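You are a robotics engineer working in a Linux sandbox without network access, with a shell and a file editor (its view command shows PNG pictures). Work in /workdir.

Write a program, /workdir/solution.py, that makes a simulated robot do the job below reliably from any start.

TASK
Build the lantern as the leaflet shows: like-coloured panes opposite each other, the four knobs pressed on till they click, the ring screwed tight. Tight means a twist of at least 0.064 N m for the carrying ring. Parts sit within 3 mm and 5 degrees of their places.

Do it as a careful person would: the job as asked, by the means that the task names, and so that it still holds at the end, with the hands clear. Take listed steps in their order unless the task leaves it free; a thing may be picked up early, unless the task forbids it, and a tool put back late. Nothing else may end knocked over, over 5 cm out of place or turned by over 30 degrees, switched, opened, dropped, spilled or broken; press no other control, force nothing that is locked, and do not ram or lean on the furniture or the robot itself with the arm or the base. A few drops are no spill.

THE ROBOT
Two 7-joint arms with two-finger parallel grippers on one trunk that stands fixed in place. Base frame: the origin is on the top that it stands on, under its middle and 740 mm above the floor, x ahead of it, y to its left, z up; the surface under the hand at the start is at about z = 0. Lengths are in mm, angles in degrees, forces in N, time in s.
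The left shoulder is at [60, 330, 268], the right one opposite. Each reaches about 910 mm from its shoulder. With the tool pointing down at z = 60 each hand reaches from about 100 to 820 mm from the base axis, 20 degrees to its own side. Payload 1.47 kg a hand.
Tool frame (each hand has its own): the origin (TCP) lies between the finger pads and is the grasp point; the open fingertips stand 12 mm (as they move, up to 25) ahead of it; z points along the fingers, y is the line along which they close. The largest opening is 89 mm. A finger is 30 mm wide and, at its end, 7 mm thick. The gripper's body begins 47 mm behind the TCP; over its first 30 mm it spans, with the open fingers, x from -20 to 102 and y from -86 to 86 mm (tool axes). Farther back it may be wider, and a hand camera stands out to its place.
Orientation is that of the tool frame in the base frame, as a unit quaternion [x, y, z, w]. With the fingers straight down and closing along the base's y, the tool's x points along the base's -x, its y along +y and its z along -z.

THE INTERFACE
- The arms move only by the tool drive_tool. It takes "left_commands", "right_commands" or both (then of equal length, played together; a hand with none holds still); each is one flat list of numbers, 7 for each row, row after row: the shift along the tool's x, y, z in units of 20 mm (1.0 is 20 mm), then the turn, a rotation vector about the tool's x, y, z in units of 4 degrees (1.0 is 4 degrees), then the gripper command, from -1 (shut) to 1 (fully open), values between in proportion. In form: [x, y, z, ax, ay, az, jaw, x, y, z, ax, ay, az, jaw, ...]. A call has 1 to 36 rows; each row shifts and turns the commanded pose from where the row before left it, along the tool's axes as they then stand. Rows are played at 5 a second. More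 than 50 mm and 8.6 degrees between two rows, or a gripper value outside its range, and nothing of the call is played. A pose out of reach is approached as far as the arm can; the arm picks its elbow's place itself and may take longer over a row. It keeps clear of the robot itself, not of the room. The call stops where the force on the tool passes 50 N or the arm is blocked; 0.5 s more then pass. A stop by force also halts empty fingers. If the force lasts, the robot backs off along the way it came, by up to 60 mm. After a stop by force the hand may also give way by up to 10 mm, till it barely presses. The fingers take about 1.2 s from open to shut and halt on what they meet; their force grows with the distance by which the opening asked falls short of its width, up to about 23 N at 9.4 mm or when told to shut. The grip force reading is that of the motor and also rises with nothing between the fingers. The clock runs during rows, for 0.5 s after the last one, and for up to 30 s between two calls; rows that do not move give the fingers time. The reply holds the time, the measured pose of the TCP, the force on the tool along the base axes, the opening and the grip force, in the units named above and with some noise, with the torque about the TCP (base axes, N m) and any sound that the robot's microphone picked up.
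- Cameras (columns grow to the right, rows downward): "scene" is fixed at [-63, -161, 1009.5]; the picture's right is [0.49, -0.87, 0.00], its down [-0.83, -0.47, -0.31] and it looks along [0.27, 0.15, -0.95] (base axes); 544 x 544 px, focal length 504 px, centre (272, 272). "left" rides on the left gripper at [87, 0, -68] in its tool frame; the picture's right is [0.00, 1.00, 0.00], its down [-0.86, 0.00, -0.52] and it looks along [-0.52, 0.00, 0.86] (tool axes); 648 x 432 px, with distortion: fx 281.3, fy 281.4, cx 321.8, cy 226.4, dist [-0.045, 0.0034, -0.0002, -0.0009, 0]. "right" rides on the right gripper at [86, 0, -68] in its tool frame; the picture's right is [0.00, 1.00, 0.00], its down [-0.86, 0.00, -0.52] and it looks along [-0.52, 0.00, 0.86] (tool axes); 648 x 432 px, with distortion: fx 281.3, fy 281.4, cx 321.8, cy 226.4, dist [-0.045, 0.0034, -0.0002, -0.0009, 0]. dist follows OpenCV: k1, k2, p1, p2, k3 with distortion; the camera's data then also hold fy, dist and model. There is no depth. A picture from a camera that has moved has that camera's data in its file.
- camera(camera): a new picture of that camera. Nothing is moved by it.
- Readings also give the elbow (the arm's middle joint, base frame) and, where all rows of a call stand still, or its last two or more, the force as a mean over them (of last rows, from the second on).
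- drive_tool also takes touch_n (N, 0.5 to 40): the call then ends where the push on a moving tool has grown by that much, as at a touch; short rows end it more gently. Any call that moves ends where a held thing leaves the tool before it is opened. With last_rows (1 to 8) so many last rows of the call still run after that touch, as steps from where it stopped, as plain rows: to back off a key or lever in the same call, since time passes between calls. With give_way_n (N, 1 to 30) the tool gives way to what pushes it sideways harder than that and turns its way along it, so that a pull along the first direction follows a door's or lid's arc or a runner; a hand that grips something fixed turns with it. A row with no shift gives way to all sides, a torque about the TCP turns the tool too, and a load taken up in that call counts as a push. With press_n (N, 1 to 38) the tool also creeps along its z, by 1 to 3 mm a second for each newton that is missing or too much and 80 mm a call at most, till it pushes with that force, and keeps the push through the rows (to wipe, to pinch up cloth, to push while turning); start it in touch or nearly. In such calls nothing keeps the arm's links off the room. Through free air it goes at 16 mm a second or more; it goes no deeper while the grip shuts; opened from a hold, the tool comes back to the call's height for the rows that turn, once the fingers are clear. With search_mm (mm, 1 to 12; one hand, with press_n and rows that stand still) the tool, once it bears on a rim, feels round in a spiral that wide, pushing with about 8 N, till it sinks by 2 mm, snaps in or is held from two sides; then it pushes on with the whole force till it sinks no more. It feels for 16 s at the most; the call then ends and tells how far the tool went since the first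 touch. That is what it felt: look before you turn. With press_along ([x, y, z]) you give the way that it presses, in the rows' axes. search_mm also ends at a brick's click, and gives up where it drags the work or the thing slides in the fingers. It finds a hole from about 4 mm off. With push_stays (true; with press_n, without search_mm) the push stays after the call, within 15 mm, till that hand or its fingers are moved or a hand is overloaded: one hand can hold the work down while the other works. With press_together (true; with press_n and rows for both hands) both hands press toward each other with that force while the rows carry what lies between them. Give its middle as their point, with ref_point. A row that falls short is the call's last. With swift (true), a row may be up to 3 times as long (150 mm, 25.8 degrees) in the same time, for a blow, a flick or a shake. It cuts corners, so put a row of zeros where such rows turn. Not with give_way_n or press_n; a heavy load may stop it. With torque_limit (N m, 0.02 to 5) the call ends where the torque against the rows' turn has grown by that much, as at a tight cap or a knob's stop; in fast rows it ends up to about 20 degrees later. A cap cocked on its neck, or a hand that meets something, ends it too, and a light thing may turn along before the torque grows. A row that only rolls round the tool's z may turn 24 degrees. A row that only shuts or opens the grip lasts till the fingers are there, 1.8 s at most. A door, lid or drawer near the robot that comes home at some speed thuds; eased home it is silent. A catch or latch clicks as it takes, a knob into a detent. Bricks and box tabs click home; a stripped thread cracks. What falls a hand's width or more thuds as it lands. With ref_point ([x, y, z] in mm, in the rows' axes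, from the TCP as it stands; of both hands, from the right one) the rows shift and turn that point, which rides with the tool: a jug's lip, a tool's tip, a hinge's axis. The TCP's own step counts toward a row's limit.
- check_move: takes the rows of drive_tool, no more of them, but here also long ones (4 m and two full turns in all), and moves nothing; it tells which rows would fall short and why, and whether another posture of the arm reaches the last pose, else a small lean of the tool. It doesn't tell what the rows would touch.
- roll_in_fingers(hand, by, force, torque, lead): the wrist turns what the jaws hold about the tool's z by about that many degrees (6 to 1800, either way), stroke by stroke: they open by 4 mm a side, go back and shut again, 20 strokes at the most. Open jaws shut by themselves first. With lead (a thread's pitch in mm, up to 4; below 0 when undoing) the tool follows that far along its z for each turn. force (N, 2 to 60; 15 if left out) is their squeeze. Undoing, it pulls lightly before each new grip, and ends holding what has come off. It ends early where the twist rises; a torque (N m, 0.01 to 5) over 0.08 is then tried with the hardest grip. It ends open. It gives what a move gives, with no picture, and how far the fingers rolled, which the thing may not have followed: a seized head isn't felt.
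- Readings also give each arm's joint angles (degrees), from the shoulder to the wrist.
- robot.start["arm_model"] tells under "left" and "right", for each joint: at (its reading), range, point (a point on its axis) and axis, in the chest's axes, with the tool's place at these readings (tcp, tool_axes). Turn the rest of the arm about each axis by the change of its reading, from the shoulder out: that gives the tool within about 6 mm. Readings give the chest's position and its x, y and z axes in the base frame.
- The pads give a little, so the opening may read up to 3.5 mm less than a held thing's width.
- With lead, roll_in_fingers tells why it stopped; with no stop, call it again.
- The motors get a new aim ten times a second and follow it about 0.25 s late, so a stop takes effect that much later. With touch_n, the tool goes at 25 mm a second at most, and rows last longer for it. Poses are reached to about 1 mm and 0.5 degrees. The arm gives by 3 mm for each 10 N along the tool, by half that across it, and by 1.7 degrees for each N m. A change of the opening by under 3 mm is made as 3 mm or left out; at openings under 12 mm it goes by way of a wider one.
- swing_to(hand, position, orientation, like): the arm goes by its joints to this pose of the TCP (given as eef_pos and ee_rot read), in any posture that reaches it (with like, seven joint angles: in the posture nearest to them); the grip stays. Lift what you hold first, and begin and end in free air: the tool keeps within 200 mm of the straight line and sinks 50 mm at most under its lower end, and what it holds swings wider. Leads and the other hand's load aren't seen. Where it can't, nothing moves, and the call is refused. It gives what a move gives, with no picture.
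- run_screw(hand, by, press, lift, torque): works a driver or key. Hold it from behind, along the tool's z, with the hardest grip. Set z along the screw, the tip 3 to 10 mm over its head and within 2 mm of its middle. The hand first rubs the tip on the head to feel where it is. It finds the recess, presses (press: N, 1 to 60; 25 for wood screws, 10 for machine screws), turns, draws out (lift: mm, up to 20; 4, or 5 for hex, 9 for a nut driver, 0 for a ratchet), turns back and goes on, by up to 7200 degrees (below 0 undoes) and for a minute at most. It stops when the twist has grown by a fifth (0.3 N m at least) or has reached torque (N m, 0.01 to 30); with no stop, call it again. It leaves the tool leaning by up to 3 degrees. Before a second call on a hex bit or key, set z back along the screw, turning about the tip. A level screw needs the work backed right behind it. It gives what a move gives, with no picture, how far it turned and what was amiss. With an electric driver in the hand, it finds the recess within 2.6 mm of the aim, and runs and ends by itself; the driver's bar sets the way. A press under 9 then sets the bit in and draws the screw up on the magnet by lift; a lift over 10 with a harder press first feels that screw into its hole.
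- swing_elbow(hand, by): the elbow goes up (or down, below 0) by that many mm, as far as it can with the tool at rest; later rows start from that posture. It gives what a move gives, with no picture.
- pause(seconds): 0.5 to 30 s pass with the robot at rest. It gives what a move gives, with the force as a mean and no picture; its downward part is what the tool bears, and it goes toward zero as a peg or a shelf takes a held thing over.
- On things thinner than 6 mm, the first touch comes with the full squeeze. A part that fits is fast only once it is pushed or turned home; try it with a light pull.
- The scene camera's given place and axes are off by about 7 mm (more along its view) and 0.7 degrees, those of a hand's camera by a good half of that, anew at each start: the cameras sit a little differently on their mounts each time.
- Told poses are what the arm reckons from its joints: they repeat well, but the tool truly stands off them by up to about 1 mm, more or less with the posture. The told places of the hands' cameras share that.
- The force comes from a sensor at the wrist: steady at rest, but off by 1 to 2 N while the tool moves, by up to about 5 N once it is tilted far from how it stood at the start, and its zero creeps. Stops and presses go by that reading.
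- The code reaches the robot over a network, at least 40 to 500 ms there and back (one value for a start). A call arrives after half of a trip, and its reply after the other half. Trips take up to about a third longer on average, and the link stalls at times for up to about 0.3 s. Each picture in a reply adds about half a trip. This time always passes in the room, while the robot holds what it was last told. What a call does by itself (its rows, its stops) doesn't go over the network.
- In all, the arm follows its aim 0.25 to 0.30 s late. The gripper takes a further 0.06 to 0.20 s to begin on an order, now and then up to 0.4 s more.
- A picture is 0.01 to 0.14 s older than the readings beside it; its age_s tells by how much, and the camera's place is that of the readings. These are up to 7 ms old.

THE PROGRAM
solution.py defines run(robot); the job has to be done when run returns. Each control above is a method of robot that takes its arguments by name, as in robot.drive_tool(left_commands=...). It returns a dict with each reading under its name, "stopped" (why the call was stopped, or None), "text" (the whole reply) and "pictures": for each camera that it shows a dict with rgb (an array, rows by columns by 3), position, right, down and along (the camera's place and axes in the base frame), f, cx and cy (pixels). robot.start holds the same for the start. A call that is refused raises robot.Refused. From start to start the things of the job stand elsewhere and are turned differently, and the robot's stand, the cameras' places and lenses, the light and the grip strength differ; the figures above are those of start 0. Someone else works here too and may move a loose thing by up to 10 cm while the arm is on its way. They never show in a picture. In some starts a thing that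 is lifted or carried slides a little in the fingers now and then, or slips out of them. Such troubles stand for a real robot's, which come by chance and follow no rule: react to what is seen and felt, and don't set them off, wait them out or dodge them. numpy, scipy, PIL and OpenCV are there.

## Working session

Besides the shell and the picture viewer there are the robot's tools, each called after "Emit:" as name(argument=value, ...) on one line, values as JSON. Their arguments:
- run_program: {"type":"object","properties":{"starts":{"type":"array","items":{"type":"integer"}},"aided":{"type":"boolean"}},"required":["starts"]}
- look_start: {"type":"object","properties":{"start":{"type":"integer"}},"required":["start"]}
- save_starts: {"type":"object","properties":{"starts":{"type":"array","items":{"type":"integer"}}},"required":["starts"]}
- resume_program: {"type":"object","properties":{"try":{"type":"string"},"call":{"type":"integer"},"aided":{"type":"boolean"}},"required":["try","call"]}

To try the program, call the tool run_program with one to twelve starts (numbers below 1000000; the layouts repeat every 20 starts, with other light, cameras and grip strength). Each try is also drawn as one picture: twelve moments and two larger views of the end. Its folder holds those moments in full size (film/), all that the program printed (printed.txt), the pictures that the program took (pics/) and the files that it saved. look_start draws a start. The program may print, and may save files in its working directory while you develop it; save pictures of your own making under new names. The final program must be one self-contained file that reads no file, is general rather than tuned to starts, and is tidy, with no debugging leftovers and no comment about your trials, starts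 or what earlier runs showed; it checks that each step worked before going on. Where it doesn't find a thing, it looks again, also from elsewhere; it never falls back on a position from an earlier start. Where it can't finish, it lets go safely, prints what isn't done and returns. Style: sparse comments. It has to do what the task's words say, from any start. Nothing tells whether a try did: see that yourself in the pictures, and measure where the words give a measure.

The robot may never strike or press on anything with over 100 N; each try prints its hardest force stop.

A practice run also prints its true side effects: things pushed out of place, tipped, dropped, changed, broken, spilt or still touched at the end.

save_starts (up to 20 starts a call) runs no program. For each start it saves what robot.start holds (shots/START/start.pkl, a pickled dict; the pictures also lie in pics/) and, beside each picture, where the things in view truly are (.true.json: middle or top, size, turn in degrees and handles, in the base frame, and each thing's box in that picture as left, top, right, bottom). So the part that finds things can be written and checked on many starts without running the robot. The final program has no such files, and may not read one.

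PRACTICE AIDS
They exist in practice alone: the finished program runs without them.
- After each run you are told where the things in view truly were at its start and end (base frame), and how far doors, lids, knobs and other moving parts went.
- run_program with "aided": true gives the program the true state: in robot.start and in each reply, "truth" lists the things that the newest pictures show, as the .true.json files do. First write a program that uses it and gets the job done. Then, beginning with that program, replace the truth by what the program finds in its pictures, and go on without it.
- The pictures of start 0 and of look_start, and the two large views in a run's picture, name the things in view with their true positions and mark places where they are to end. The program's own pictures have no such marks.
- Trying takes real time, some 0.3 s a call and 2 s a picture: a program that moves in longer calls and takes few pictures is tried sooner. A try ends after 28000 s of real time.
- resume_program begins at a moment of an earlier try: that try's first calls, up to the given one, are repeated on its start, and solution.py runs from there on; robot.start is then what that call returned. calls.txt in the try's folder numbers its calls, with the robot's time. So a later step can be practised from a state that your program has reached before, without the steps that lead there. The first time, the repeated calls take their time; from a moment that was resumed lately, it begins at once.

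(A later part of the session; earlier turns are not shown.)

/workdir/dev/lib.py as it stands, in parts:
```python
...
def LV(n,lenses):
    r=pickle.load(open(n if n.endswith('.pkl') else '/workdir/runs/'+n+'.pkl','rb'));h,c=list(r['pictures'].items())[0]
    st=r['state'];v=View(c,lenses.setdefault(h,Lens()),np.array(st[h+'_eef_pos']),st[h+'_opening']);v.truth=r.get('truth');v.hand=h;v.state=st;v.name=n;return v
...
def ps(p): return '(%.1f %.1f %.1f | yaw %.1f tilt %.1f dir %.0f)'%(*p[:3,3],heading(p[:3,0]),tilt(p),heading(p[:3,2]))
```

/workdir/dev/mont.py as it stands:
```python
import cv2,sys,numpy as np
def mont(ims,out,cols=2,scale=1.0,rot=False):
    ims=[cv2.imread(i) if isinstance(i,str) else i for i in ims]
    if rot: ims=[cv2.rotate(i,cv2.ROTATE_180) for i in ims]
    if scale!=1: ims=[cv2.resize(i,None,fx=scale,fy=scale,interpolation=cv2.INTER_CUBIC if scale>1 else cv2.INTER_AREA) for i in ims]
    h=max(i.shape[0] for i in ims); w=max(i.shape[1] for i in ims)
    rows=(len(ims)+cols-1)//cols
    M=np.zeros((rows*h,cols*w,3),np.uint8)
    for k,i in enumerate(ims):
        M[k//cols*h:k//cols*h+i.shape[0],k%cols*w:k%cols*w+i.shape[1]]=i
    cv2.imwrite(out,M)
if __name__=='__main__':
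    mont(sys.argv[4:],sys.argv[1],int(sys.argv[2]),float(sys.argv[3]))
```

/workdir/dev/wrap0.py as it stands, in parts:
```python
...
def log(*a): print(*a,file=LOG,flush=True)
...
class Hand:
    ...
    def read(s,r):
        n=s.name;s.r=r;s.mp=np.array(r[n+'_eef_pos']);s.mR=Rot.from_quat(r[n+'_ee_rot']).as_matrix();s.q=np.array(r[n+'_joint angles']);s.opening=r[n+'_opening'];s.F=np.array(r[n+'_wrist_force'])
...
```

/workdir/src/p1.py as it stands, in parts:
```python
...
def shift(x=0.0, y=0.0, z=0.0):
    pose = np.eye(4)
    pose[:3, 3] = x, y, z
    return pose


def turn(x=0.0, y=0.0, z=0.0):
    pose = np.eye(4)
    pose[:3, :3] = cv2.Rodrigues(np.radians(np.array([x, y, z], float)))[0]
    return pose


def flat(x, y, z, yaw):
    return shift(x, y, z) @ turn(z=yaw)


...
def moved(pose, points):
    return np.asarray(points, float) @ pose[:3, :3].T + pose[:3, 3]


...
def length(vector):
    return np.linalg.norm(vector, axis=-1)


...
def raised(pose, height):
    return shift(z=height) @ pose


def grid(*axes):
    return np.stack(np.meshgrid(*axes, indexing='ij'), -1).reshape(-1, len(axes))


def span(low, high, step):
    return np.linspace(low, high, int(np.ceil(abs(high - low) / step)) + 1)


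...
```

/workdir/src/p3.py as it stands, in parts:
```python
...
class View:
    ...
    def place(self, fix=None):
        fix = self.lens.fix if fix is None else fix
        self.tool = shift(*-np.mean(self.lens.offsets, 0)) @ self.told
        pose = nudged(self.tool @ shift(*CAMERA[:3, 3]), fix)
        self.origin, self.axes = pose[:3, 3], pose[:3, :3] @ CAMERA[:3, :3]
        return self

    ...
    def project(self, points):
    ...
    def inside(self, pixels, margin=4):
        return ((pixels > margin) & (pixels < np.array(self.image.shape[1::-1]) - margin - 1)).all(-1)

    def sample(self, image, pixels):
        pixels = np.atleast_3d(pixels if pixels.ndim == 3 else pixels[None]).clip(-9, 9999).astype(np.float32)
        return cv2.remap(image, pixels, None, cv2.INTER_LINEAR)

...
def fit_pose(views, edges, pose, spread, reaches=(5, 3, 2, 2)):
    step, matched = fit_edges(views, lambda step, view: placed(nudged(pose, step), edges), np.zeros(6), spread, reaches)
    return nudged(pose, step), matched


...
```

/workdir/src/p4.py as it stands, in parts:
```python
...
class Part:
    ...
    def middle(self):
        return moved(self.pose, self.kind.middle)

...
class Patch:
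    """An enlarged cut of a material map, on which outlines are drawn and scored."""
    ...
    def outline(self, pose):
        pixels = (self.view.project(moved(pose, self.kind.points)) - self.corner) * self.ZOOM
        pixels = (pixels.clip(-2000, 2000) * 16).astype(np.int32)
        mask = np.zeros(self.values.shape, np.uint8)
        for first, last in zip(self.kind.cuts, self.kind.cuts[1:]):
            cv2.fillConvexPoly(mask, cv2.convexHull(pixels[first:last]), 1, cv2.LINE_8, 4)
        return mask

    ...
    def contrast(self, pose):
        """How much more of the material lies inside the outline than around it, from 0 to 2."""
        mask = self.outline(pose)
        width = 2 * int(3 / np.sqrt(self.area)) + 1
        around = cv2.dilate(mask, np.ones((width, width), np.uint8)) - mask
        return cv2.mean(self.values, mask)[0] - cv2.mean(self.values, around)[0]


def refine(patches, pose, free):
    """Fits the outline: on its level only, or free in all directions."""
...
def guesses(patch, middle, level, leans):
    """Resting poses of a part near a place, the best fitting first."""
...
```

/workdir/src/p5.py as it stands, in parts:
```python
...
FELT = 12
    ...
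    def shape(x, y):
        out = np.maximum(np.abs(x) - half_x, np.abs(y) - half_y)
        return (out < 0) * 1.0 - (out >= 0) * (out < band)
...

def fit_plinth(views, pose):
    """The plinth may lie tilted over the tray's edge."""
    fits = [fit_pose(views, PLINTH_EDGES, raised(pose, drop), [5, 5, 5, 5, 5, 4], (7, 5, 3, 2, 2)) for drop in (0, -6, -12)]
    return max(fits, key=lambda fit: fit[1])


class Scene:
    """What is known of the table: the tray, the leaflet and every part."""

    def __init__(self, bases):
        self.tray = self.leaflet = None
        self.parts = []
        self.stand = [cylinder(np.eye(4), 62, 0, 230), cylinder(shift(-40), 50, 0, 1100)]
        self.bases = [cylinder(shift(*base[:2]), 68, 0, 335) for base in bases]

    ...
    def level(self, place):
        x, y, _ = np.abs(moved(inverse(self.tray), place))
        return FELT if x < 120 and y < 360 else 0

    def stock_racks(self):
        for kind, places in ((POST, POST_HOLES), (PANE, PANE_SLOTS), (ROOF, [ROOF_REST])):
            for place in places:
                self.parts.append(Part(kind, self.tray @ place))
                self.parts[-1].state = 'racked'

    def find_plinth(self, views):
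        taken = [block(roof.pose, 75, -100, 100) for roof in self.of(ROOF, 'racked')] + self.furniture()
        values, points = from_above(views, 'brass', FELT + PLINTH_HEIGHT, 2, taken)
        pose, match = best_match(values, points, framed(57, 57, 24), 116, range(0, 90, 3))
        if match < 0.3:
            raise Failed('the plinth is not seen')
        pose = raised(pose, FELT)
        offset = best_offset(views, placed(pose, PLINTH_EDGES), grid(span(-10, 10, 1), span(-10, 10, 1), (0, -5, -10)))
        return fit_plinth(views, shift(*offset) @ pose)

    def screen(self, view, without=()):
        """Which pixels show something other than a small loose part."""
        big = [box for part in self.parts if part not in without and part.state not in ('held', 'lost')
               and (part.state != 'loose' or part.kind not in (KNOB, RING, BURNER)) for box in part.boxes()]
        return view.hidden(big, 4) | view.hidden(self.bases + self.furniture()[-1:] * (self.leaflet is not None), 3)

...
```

```bash
cd /workdir; python3 - <<'E'
s=open('src/p5.py').read()
a=s.index('def fit_plinth');b=s.index('class Scene')
s=s[:a]+'''def four_holes(view, place):
    """The flat pose near a place at which one picture shows dark holes at the four corners, and how clearly."""
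    side = span(-100, 100, 1)
    points = (grid(side, side, [0]) + place).reshape(len(side), len(side), 3)
    pixels = view.project(points)
    light = np.log(view.sample(view.image, pixels)[..., 1] + 4)
    holes = cv2.morphologyEx(light, cv2.MORPH_BLACKHAT, np.ones((15, 15), np.uint8)).clip(0, 0.5) * view.inside(pixels)
    holes = cv2.GaussianBlur(holes.astype(np.float32), (0, 0), 2.5)
    best = 0, np.eye(4)
    for yaw in np.arange(0, 90, 1.5):
        corners = np.round(moved(turn(z=yaw), [(43 * i, 43 * j, 0) for i, j in CORNERS])).astype(int)
        match = np.sort([holes[65 + x:136 + x, 65 + y:136 + y] for x, y, _ in corners], 0)[:3].mean(0)
        x, y = np.unravel_index(np.argmax(match), match.shape)
        if match[x, y] > best[0]:
            best = match[x, y], flat(*points[65 + x, 65 + y], yaw)
    return best[1], best[0]


def fit_plate(views, place, edges, height):
    """Fits the plinth's or the roof's top plate, which may lie tilted over the tray's edge."""
    fits = []
    for view in views:
        pose, clarity = four_holes(view, place)
        if clarity > 0.08:
            ray = (pose[:3, 3] - view.origin) / (view.origin[2] - place[2])
            for drop in (0, 6, 12):
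                start = raised(shift(*ray * drop) @ pose, -height)
                start = fit_pose([view], edges, start, [4, 4, 3, 5, 5, 2], (4, 3, 2))[0]
                fits.append(fit_pose(views, edges, start, [3, 3, 4, 3, 3, 2], (4, 3, 2, 2)))
    return max(fits, key=lambda fit: fit[1], default=(None, 0))


'''+s[b:]
a=s.index("        pose = raised(pose, FELT)");b=s.index("    def screen")
s=s[:a]+'''        return fit_plate(views, pose[:3, 3] + UP * (FELT + PLINTH_HEIGHT), PLINTH_EDGES, PLINTH_HEIGHT)

'''+s[b:]
open('src/p5.py','w').write(s)
E
python3 dev/t16.py 2>&1 | cut -c1-230
```

```text
20 tray (279.5 97.3 0.0 | yaw 0.0  2.1 leaf (array([563., 165.]), 0) pl [-1.5  0.9 -0.5] -0.0 0.5 0.46
     b 701/0.94/1.9 r 378/0.68/2.3 k 250/1.34/3.6 k 112/0.78/4.0 k 99/0.80/2.4 [[143.0, -276.0, 8.0]] 7.6 4.3
21 tray (332.4 149.0 0.0 | yaw 0.7 5.4 leaf (array([602.,  99.]), -5) pl [-0.2  2.  -2.3] 0.2 0.8 0.44
     b 1380/1.81/1.9 r 579/1.06/0.8 k 285/1.41/1.1 k 271/1.41/2.5 k 261/1.28/1.7 k 125/0.98/2.0 [] 5.3 4.3
22 tray (280.8 49.2 -0.0 | yaw 0.6 1.4 leaf (array([579., -21.]), -1) pl [ 1.1  1.4 -0.5] 0.3 0.5 0.4
     b 1303/1.76/0.7 k 277/1.09/2.7 k 248/1.02/1.9 k 171/0.93/3.2 k 133/0.87/4.0 k 104/0.68/270.2 FALSE[395. 142.  10.] k 104/0.68/261.2 FALSE[393. 132.  22.] k 101/0.72/270.6 FALSE[424. 121.  10.] [[408.0, 128.0, 13.0]] 6.4 4.3
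23 tray (330.2 95.2 0.0 | yaw 0.1  1.6 leaf (array([603., 181.]), 5) pl [-0.4 -0.5  1.5] 0.1 0.4 0.41
     b 1395/1.83/1.3 r 402/0.86/3.0 k 235/0.74/2.9 k 235/1.30/1.1 k 142/1.03/2.0 k 128/0.91/3.9 [] 6.5 4.3
24 tray (334.5 94.1 0.0 | yaw 1.8  1.7 leaf (array([605., 160.]), 4) pl [-0.4 -1.7  1.3] 0.5 1.0 0.42
     b 1256/1.72/3.6 k 271/1.37/0.5 k 234/1.07/1.4 k 126/0.92/6.5 k 102/0.80/0.7 [[452.0, 267.0, 15.0]] 5.1 5.4
25 tray (277.8 -6.3 -0.0 | yaw 1.3 0.8 leaf (array([552.,  30.]), 1) pl [-0.2 -0.1 -1.6] 0.2 0.4 0.42
     b 634/0.87/2.0 r 630/1.12/1.6 k 305/0.92/1.9 k 288/1.15/1.6 k 241/0.93/0.9 k 232/1.36/1.1 [] 6.2 3.2
26 tray (331.1 96.2 -0.0 | yaw -0. 1.2 leaf (array([613.,  59.]), 0) pl [-0.1  0.   0.2] -0.0 0.3 0.41
     b 1282/1.37/9.0 FALSE[441.  18.  16.] k 278/1.18/1.2 k 272/1.31/0.8 k 255/1.32/1.3 k 255/1.10/1.2 r 250/0.61/1.0 [[435.0, 11.0, 28.0]] 5.8 3.7
27 tray (336.5 87.5 -0.0 | yaw -1. 0.9 leaf (array([609.,  32.]), -2) pl [-0.4 -0.   0.7] 0.5 0.1 0.41
     b 677/0.66/4.9 r 435/1.08/0.5 k 305/1.38/3.6 k 252/0.83/1.6 k 174/1.14/2.3 k 152/1.07/1.0 [] 6.1 3.3
28 tray (278.4 -54.6 -0.0 | yaw 1. 1.6 leaf (array([560., -45.]), -4) pl [-0.9  0.8 -0.8] 0.6 0.5 0.42
     b 829/1.27/1.7 r 388/0.82/6.0 k 235/1.24/0.8 k 217/0.97/1.1 k 204/0.93/2.2 k 204/0.85/2.1 [] 6.2 3.9
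29 tray (277.6 39.4 0.0 | yaw 1.8  2.7 leaf (array([555.,  49.]), -3) pl [ 0.8 -0.7  4. ] -0.2 1.0 0.35
     b 1357/1.37/3.8 r 513/1.09/3.4 k 321/1.31/4.1 k 297/1.39/3.3 k 287/1.25/1.2 k 161/0.89/3.9 [[391.0, -67.0, 28.0]] 6.7 5.2
30 tray (331.9 97.3 0.0 | yaw -0.4 3.4 leaf (array([626., 110.]), 0) pl [ 1.1  1.3 -2. ] 0.1 0.1 0.34
     b 1391/1.83/2.2 r 365/0.80/2.9 k 336/1.08/2.9 k 319/1.25/2.2 r 281/1.08/338.0 FALSE[ 229. -101.   36.] k 235/1.26/0.8 [[192.0, -123.0, 8.0]] 7.0 4.1
31 tray (331.0 96.2 -0.0 | yaw 0.1 0.5 leaf (array([596., 134.]), 6) pl [-0.3  0.3 -1.3] -0.1 0.3 0.45
     b 1380/1.81/0.8 r 541/0.91/1.3 k 237/1.08/5.3 k 219/0.92/1.5 k 183/1.09/1.3 k 182/1.00/1.4 [] 7.5 2.6
32 tray (330.1 96.1 0.0 | yaw -0.1 0.6 leaf (array([579., 221.]), 3) pl [-1.   0.5  0. ] 0.2 0.4 0.42
     b 1337/1.78/0.5 r 338/0.66/0.8 k 273/1.01/3.8 k 241/1.02/1.1 k 235/1.09/2.6 k 115/1.24/1.2 [] 6.2 6.6
34 tray (280.8 -5.8 0.0 | yaw -0.2 2.4 leaf (array([571., -33.]), 3) pl [ 0.4 -1.5  1.1] -0.0 0.6 0.42
     b 1372/1.64/3.6 r 432/1.01/1.3 k 273/1.33/2.1 k 234/1.07/3.0 k 199/0.80/1.2 k 154/1.10/0.6 [] 8.1 5.6
35 tray (282.0 -2.7 -0.0 | yaw -0. 1.8 leaf (array([570., -27.]), -3) pl [ 0.4  0.8 -2.6] 0.0 0.4 0.44
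     b 686/0.97/2.9 r 334/0.77/2.8 k 261/1.29/0.5 k 255/1.29/2.5 k 198/1.13/5.6 k 158/0.88/1.6 [] 6.5 6.8
36 tray (297.0 90.6 0.0 | yaw 2.1  1.0 leaf (array([559.,  43.]), -3) pl [-0.3 -0.8  1.3] 0.0 0.6 0.44
     b 1095/1.64/1.6 r 540/1.20/1.1 k 157/0.70/1.5 k 140/1.09/0.5 k 121/1.01/5.9 k 120/1.10/0.9 [] 6.0 5.3
38 tray (331.9 46.0 0.0 | yaw 0.1  0.6 leaf (array([618.,  22.]), -3) pl [ 0.2  0.1 -1.8] 0.2 0.3 0.3
     b 545/0.96/1.7 k 303/1.21/2.1 r 295/0.67/12.6 FALSE[451. 233.  24.] k 282/1.51/1.2 k 272/1.31/3.4 k 244/1.30/3.2 [[455.0, 221.0, 14.0]] 8.4 6.9
39 tray (331.3 95.8 0.0 | yaw -0.1 1.0 leaf (array([627.,  61.]), -2) pl [ 0.5 -0.3  0.6] 0.3 0.5 0.47
     b 681/0.91/1.6 r 425/0.82/4.0 r 424/0.79/5.1 k 251/1.32/0.4 k 196/0.95/5.3 k 181/0.67/2.5 k 115/0.96/4.5 [] 7.2 3.6
```

```bash
cd /workdir; cat > dev/t19.py <<'E'
exec(open('/workdir/dev/t16.py').read().split("NAME=")[0])
import pickle
D={}
for d in sorted(glob.glob('runs/00[78]_*')):
    S,V,C,T=load(d);D[int(d[-2:])]=dict(fix={v.hand:v.lens.fix for v in V},tray=S.tray,leaflet=S.leaflet,plinth=S.of(PLINTH)[0].pose,T=T,d=d)
pickle.dump(D,open('dev/surv.pkl','wb'))
E
python3 dev/t19.py
cat > dev/surv.py <<'E'
exec(open('/workdir/dev/lib.py').read())
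D=pickle.load(open('/workdir/dev/surv.pkl','rb'))
def load(n):
    e=D[n];d=e['d'];Ls={};V=[LV(d+'/s%d.pkl'%i,Ls) for i in range(4)];C=[LV(f,Ls) for f in sorted(glob.glob(d+'/c*.pkl'))]
    for h in Ls: Ls[h].fix=e['fix'][h]
    for v in V+C:v.place()
    S=Scene([(60,330),(60,-330)]);S.tray=e['tray'];S.leaflet=e['leaflet'];S.stock_racks();S.parts.append(Part(PLINTH,e['plinth']))
    return S,V,C,e['T']
def show(P,pose,size=220):
    v=P.view;Z=3;n=P.values.shape[0]
    im=cv2.warpAffine(v.rgb[:,:,::-1].copy(),np.c_[np.eye(2)/Z,P.corner],(n,n),flags=cv2.INTER_CUBIC|cv2.WARP_INVERSE_MAP)
    m=cv2.cvtColor(((P.values+1)*127).astype(np.uint8),cv2.COLOR_GRAY2BGR);c=cv2.findContours(P.outline(pose),cv2.RETR_LIST,cv2.CHAIN_APPROX_NONE)[0]
    o=[]
    for i in(im,m):
        if i is m: cv2.drawContours(i,c,-1,(255,0,255),1)
        k=n//6;o.append(cv2.resize(i[k:-k,k:-k],(size,size),interpolation=cv2.INTER_AREA))
    return np.vstack(o)
E
cat > dev/t20.py <<'E'
exec(open('/workdir/dev/surv.py').read())
ims=[]
for n in sorted(D):
    S,V,C,T=load(n)
    t=[t for t in T if 'carrying' in t['name']][0];c=np.array(t['centre'])
    v=min(C,key=lambda v:length((v.origin-c)[:2]));P=Patch(v,RING,c,S.screen(v))
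    r=refine([P],guesses(P,c,S.level(c),(0,25))[0].pose,False)
    print(n,t['centre'],t['yaw'],t['tilt'],'|',r.middle.round(),ps(r.pose)[-22:],round(r.score),round(P.contrast(r.pose),2));ims.append(show(P,r.pose,200))
mont(ims,'pics/a.png',9)
E
python3 dev/t20.py
```

```text
20 [327.0, 167.0, 18.0] -89.0 99 | [326. 168.  18.] .1 tilt 99.0 dir -178) 311 0.97
21 [339.0, 303.0, 18.0] -147.0 99 | [339. 304.  18.] 7.4 tilt 99.0 dir 123) 601 1.2
22 [408.0, 128.0, 13.0] -121.0 79 | [408. 129.   6.] 0.6 tilt 99.0 dir 149) 116 0.54
23 [434.0, 115.0, 18.0] 74.0 100 | [433. 114.  18.] 4.9 tilt 99.0 dir -15) 382 0.87
24 [452.0, 267.0, 15.0] 37.0 110 | [446. 282.  24.] w 94.9 tilt 0.0 dir 0) 208 0.74
25 [282.0, 118.0, 18.0] 133.0 99 | [283. 118.  18.] 32.5 tilt 99.0 dir 42) 512 1.26
26 [466.0, 294.0, 6.0] 12.0 99 | [467. 295.   6.] 5.4 tilt 99.0 dir -75) 200 0.65
27 [400.0, 188.0, 18.0] 17.0 99 | [400. 188.  18.] 7.8 tilt 99.0 dir -72) 455 1.1
28 [404.0, -76.0, 13.0] 108.0 120 | [403. -75.   8.] 9.2 tilt 124.0 dir 29) 360 0.82
29 [364.0, 68.0, 18.0] 56.0 99 | [364.  67.  18.] 6.5 tilt 99.0 dir -33) 513 1.0
30 [343.0, 217.0, 18.0] -62.0 99 | [345. 218.  18.] .2 tilt 99.0 dir -151) 295 0.9
31 [404.0, -26.0, 18.0] -109.0 99 | [405. -26.  18.] 9.8 tilt 99.0 dir 160) 501 1.02
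32 [457.0, -133.0, 14.0] 40.0 114 | [ 456. -133.    8.] .6 tilt 124.0 dir -65) 359 0.81
34 [360.0, -10.0, 18.0] 30.0 99 | [359. -10.  18.] 0.4 tilt 99.0 dir -60) 418 1.11
35 [410.0, -147.0, 13.0] 139.0 118 | [ 409. -147.    8.] 1.0 tilt 124.0 dir 61) 398 0.8
36 [338.0, 59.0, 18.0] 146.0 99 | [338.  59.  18.] 46.3 tilt 99.0 dir 56) 424 1.11
38 [455.0, 221.0, 14.0] 41.0 115 | [456. 221.   8.] .4 tilt 124.0 dir -61) 392 0.81
39 [462.0, -99.0, 13.0] 55.0 120 | [462. -99.   8.] .2 tilt 124.0 dir -36) 322 0.74
```

View /workdir/pics/a.png

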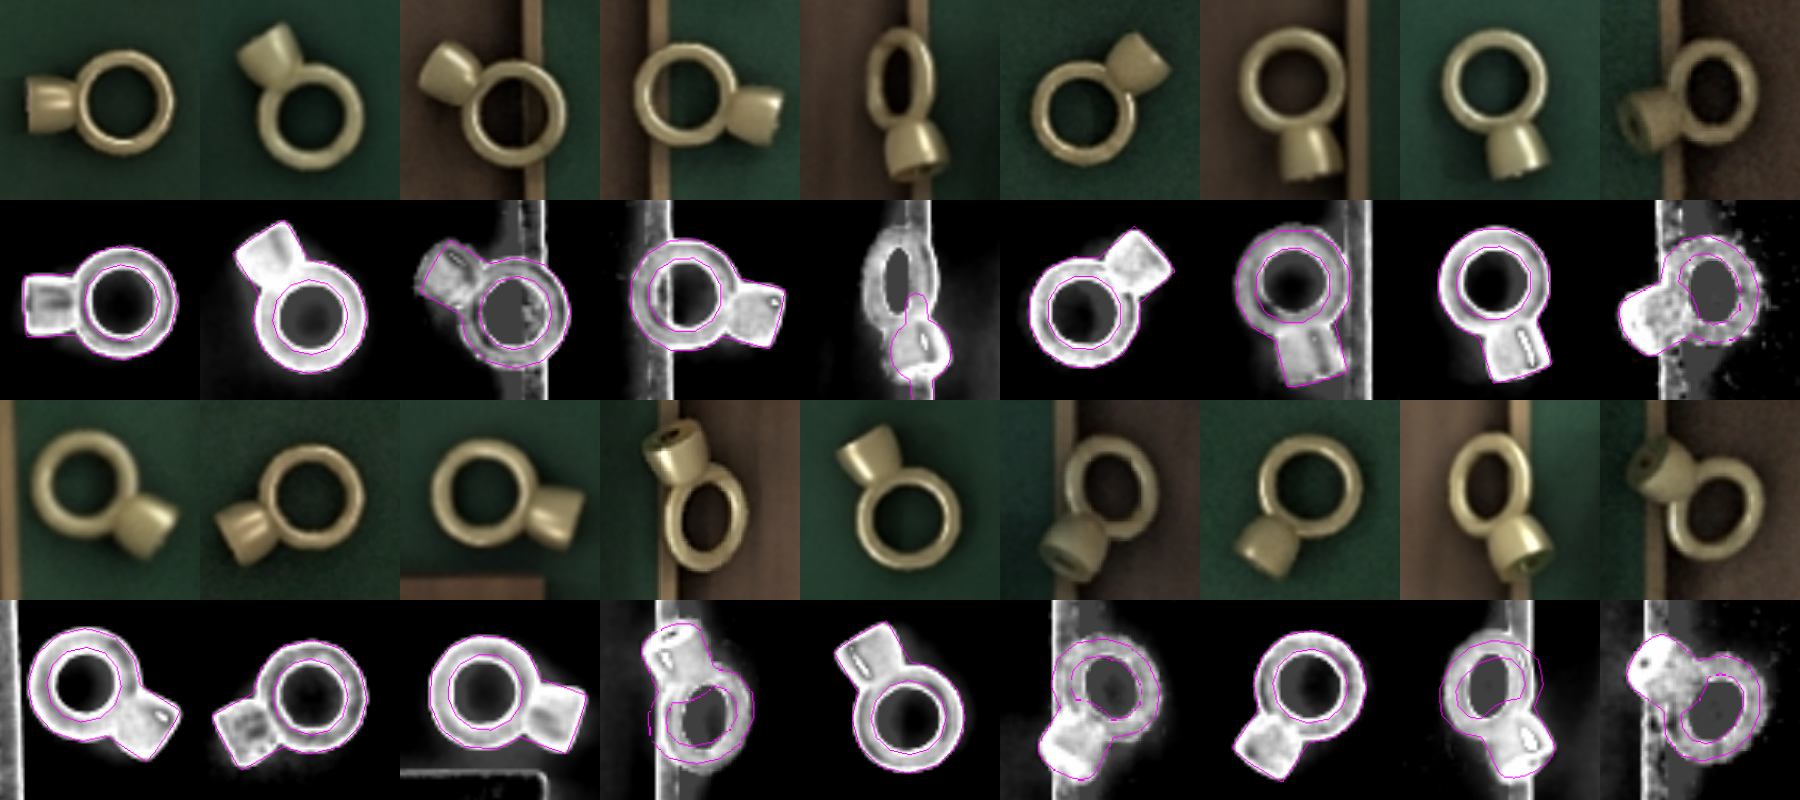

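```bash
cd /workdir; cat > dev/t21.py <<'E'
exec(open('/workdir/dev/surv.py').read())
for n in sorted(D):
    S,V,C,T=load(n)
    for h in('left','right'):
        o={k:[] for k in('felt','table','border','brass','rack')}
        for v in V+C:
            if v.hand!=h:continue
            log=np.log(v.image+4);tone=np.dstack([log[...,0]-log[...,1],log[...,2]-log[...,1],log[...,1]]).astype(np.float32)
            def add(k,X):
                p=v.project(X);ok=v.inside(p)&(p[:,1]<240)&(np.abs(p[:,0]-324)<200)
                if ok.any():o[k].append(v.sample(tone,p[ok])[0])
            add('felt',moved(S.tray,grid(span(-100,100,10),span(-340,340,10),[12])))
            add('table',moved(S.tray,grid([-150,-135,135],span(-340,340,5),[0])))
            add('border',moved(S.tray,grid([-117,117],span(-340,340,5),[12])))
            add('rack',moved(S.tray,grid([0,80],span(-330,-145,5),[35])))
            for t in T:
                if 'knob' in t['name']: add('brass',grid(span(-3,3,1),span(-3,3,1),[3])+t['centre'])
        m={k:np.median(np.vstack(x),0) if x else np.zeros(3) for k,x in o.items()}
        print(n,h[0],'felt',m['felt'],*['%s %s'%(k[:3],m[k]-[0,0,m['felt'][2]]) for k in('table','border','brass')])
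E
python3 dev/t21.py
```

```text
20 l felt [-0.37 -0.29  3.98] tab [ 0.23 -0.24  0.08] bor [ 0.2  -0.32  0.6 ] bra [ 0.    0.   -3.98]
20 r felt [-0.35 -0.29  4.19] tab [ 0.19 -0.23 -0.03] bor [ 0.16 -0.32  0.49] bra [ 0.08 -0.33  0.73]
21 l felt [-0.43 -0.22  4.18] tab [ 0.15 -0.17  0.08] bor [ 0.14 -0.27  0.1 ] bra [ 0.03 -0.23  0.98]
21 r felt [-0.4  -0.22  4.15] tab [ 0.19 -0.18  0.02] bor [ 0.15 -0.27  0.48] bra [ 0.06 -0.26  0.84]
22 l felt [-0.4  -0.27  3.92] tab [ 0.2  -0.22  0.04] bor [ 0.17 -0.31  0.5 ] bra [ 0.08 -0.28  0.94]
22 r felt [-0.38 -0.27  4.05] tab [ 0.21 -0.22  0.05] bor [ 0.17 -0.31  0.5 ] bra [ 0.08 -0.29  0.97]
23 l felt [-0.41 -0.25  4.03] tab [ 0.2  -0.21 -0.03] bor [ 0.17 -0.3   0.48] bra [ 0.09 -0.31  0.74]
23 r felt [-0.36 -0.27  4.11] tab [ 0.2  -0.23  0.01] bor [ 0.16 -0.3   0.51] bra [ 0.08 -0.32  0.77]
24 l felt [-0.39 -0.25  4.1 ] tab [ 0.2  -0.21 -0.03] bor [ 0.16 -0.29  0.54] bra [ 0.09 -0.31  0.68]
24 r felt [-0.45 -0.21  4.23] tab [ 0.14 -0.17  0.01] bor [ 0.11 -0.27  0.52] bra [ 0.02 -0.26  0.78]
25 l felt [-0.37 -0.26  4.08] tab [ 0.21 -0.19  0.03] bor [ 0.17 -0.29  0.52] bra [ 0.09 -0.3   0.85]
25 r felt [-0.47 -0.2   4.18] tab [ 0.1  -0.15  0.  ] bor [ 0.07 -0.24  0.4 ] bra [-0.02 -0.24  0.84]
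26 l felt [-0.39 -0.25  4.14] tab [ 0.19 -0.2  -0.  ] bor [ 0.15 -0.28  0.53] bra [ 0.07 -0.29  0.83]
26 r felt [-0.39 -0.25  4.18] tab [ 0.19 -0.2  -0.05] bor [ 0.16 -0.29  0.43] bra [ 0.07 -0.3   0.8 ]
27 l felt [-0.44 -0.22  4.14] tab [ 0.16 -0.17  0.  ] bor [ 0.12 -0.26  0.54] bra [ 0.04 -0.3   0.6 ]
27 r felt [-0.37 -0.23  4.19] tab [ 0.2  -0.18 -0.04] bor [ 0.17 -0.28  0.48] bra [ 0.08 -0.28  0.77]
28 l felt [-0.4  -0.23  3.91] tab [ 0.19 -0.15  0.1 ] bor [ 0.15 -0.25  0.54] bra [ 0.    0.   -3.91]
28 r felt [-0.37 -0.26  4.03] tab [ 0.21 -0.2  -0.03] bor [ 0.16 -0.28  0.43] bra [ 0.08 -0.3   0.79]
29 l felt [-0.37 -0.3   4.08] tab [ 0.2  -0.23  0.03] bor [ 0.16 -0.32  0.52] bra [ 0.08 -0.35  0.72]
29 r felt [-0.39 -0.25  4.16] tab [ 0.19 -0.19 -0.02] bor [ 0.14 -0.28  0.43] bra [ 0.06 -0.3   0.76]
30 l felt [-0.34 -0.29  3.97] tab [ 0.25 -0.24  0.02] bor [ 0.21 -0.31  0.54] bra [ 0.11 -0.27  1.11]
30 r felt [-0.38 -0.25  4.22] tab [ 0.2  -0.23 -0.01] bor [ 0.17 -0.31  0.45] bra [ 0.08 -0.31  0.81]
31 l felt [-0.35 -0.28  4.08] tab [ 0.23 -0.22  0.02] bor [ 0.19 -0.31  0.54] bra [ 0.    0.   -4.08]
31 r felt [-0.35 -0.25  4.31] tab [ 0.21 -0.2  -0.07] bor [ 0.17 -0.3   0.46] bra [ 0.08 -0.27  0.85]
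32 l felt [-0.36 -0.26  3.98] tab [ 0.21 -0.19  0.01] bor [ 0.17 -0.29  0.49] bra [ 0.09 -0.3   0.87]
32 r felt [-0.32 -0.27  4.37] tab [ 0.21 -0.21 -0.06] bor [ 0.17 -0.3   0.39] bra [ 0.09 -0.31  0.72]
34 l felt [-0.37 -0.27  4.13] tab [ 0.21 -0.23  0.02] bor [ 0.17 -0.31  0.51] bra [ 0.1  -0.34  0.76]
34 r felt [-0.39 -0.26  4.09] tab [ 0.2  -0.22  0.02] bor [ 0.17 -0.31  0.42] bra [ 0.08 -0.32  0.81]
35 l felt [-0.35 -0.23  4.23] tab [ 0.22 -0.16  0.03] bor [ 0.18 -0.26  0.48] bra [ 0.1  -0.28  0.75]
35 r felt [-0.45 -0.18  4.11] tab [ 0.14 -0.12 -0.05] bor [ 0.11 -0.23  0.46] bra [ 0.02 -0.22  0.84]
36 l felt [-0.35 -0.29  4.25] tab [ 0.23 -0.24 -0.03] bor [ 0.19 -0.32  0.58] bra [ 0.12 -0.34  0.74]
36 r felt [-0.4  -0.27  4.15] tab [ 0.2  -0.24  0.03] bor [ 0.17 -0.31  0.53] bra [ 0.08 -0.32  0.84]
38 l felt [-0.36 -0.25  4.51] tab [ 0.18 -0.2  -0.1 ] bor [ 0.14 -0.29  0.43] bra [ 0.05 -0.26  0.85]
38 r felt [-0.4  -0.26  4.19] tab [ 0.2  -0.21 -0.07] bor [ 0.17 -0.32  0.06] bra [ 0.07 -0.32  0.76]
39 l felt [-0.36 -0.26  4.15] tab [ 0.23 -0.22 -0.04] bor [ 0.19 -0.31  0.51] bra [ 0.11 -0.32  0.76]
39 r felt [-0.42 -0.23  4.17] tab [ 0.17 -0.19 -0.07] bor [ 0.13 -0.28  0.44] bra [ 0.05 -0.28  0.84]
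```

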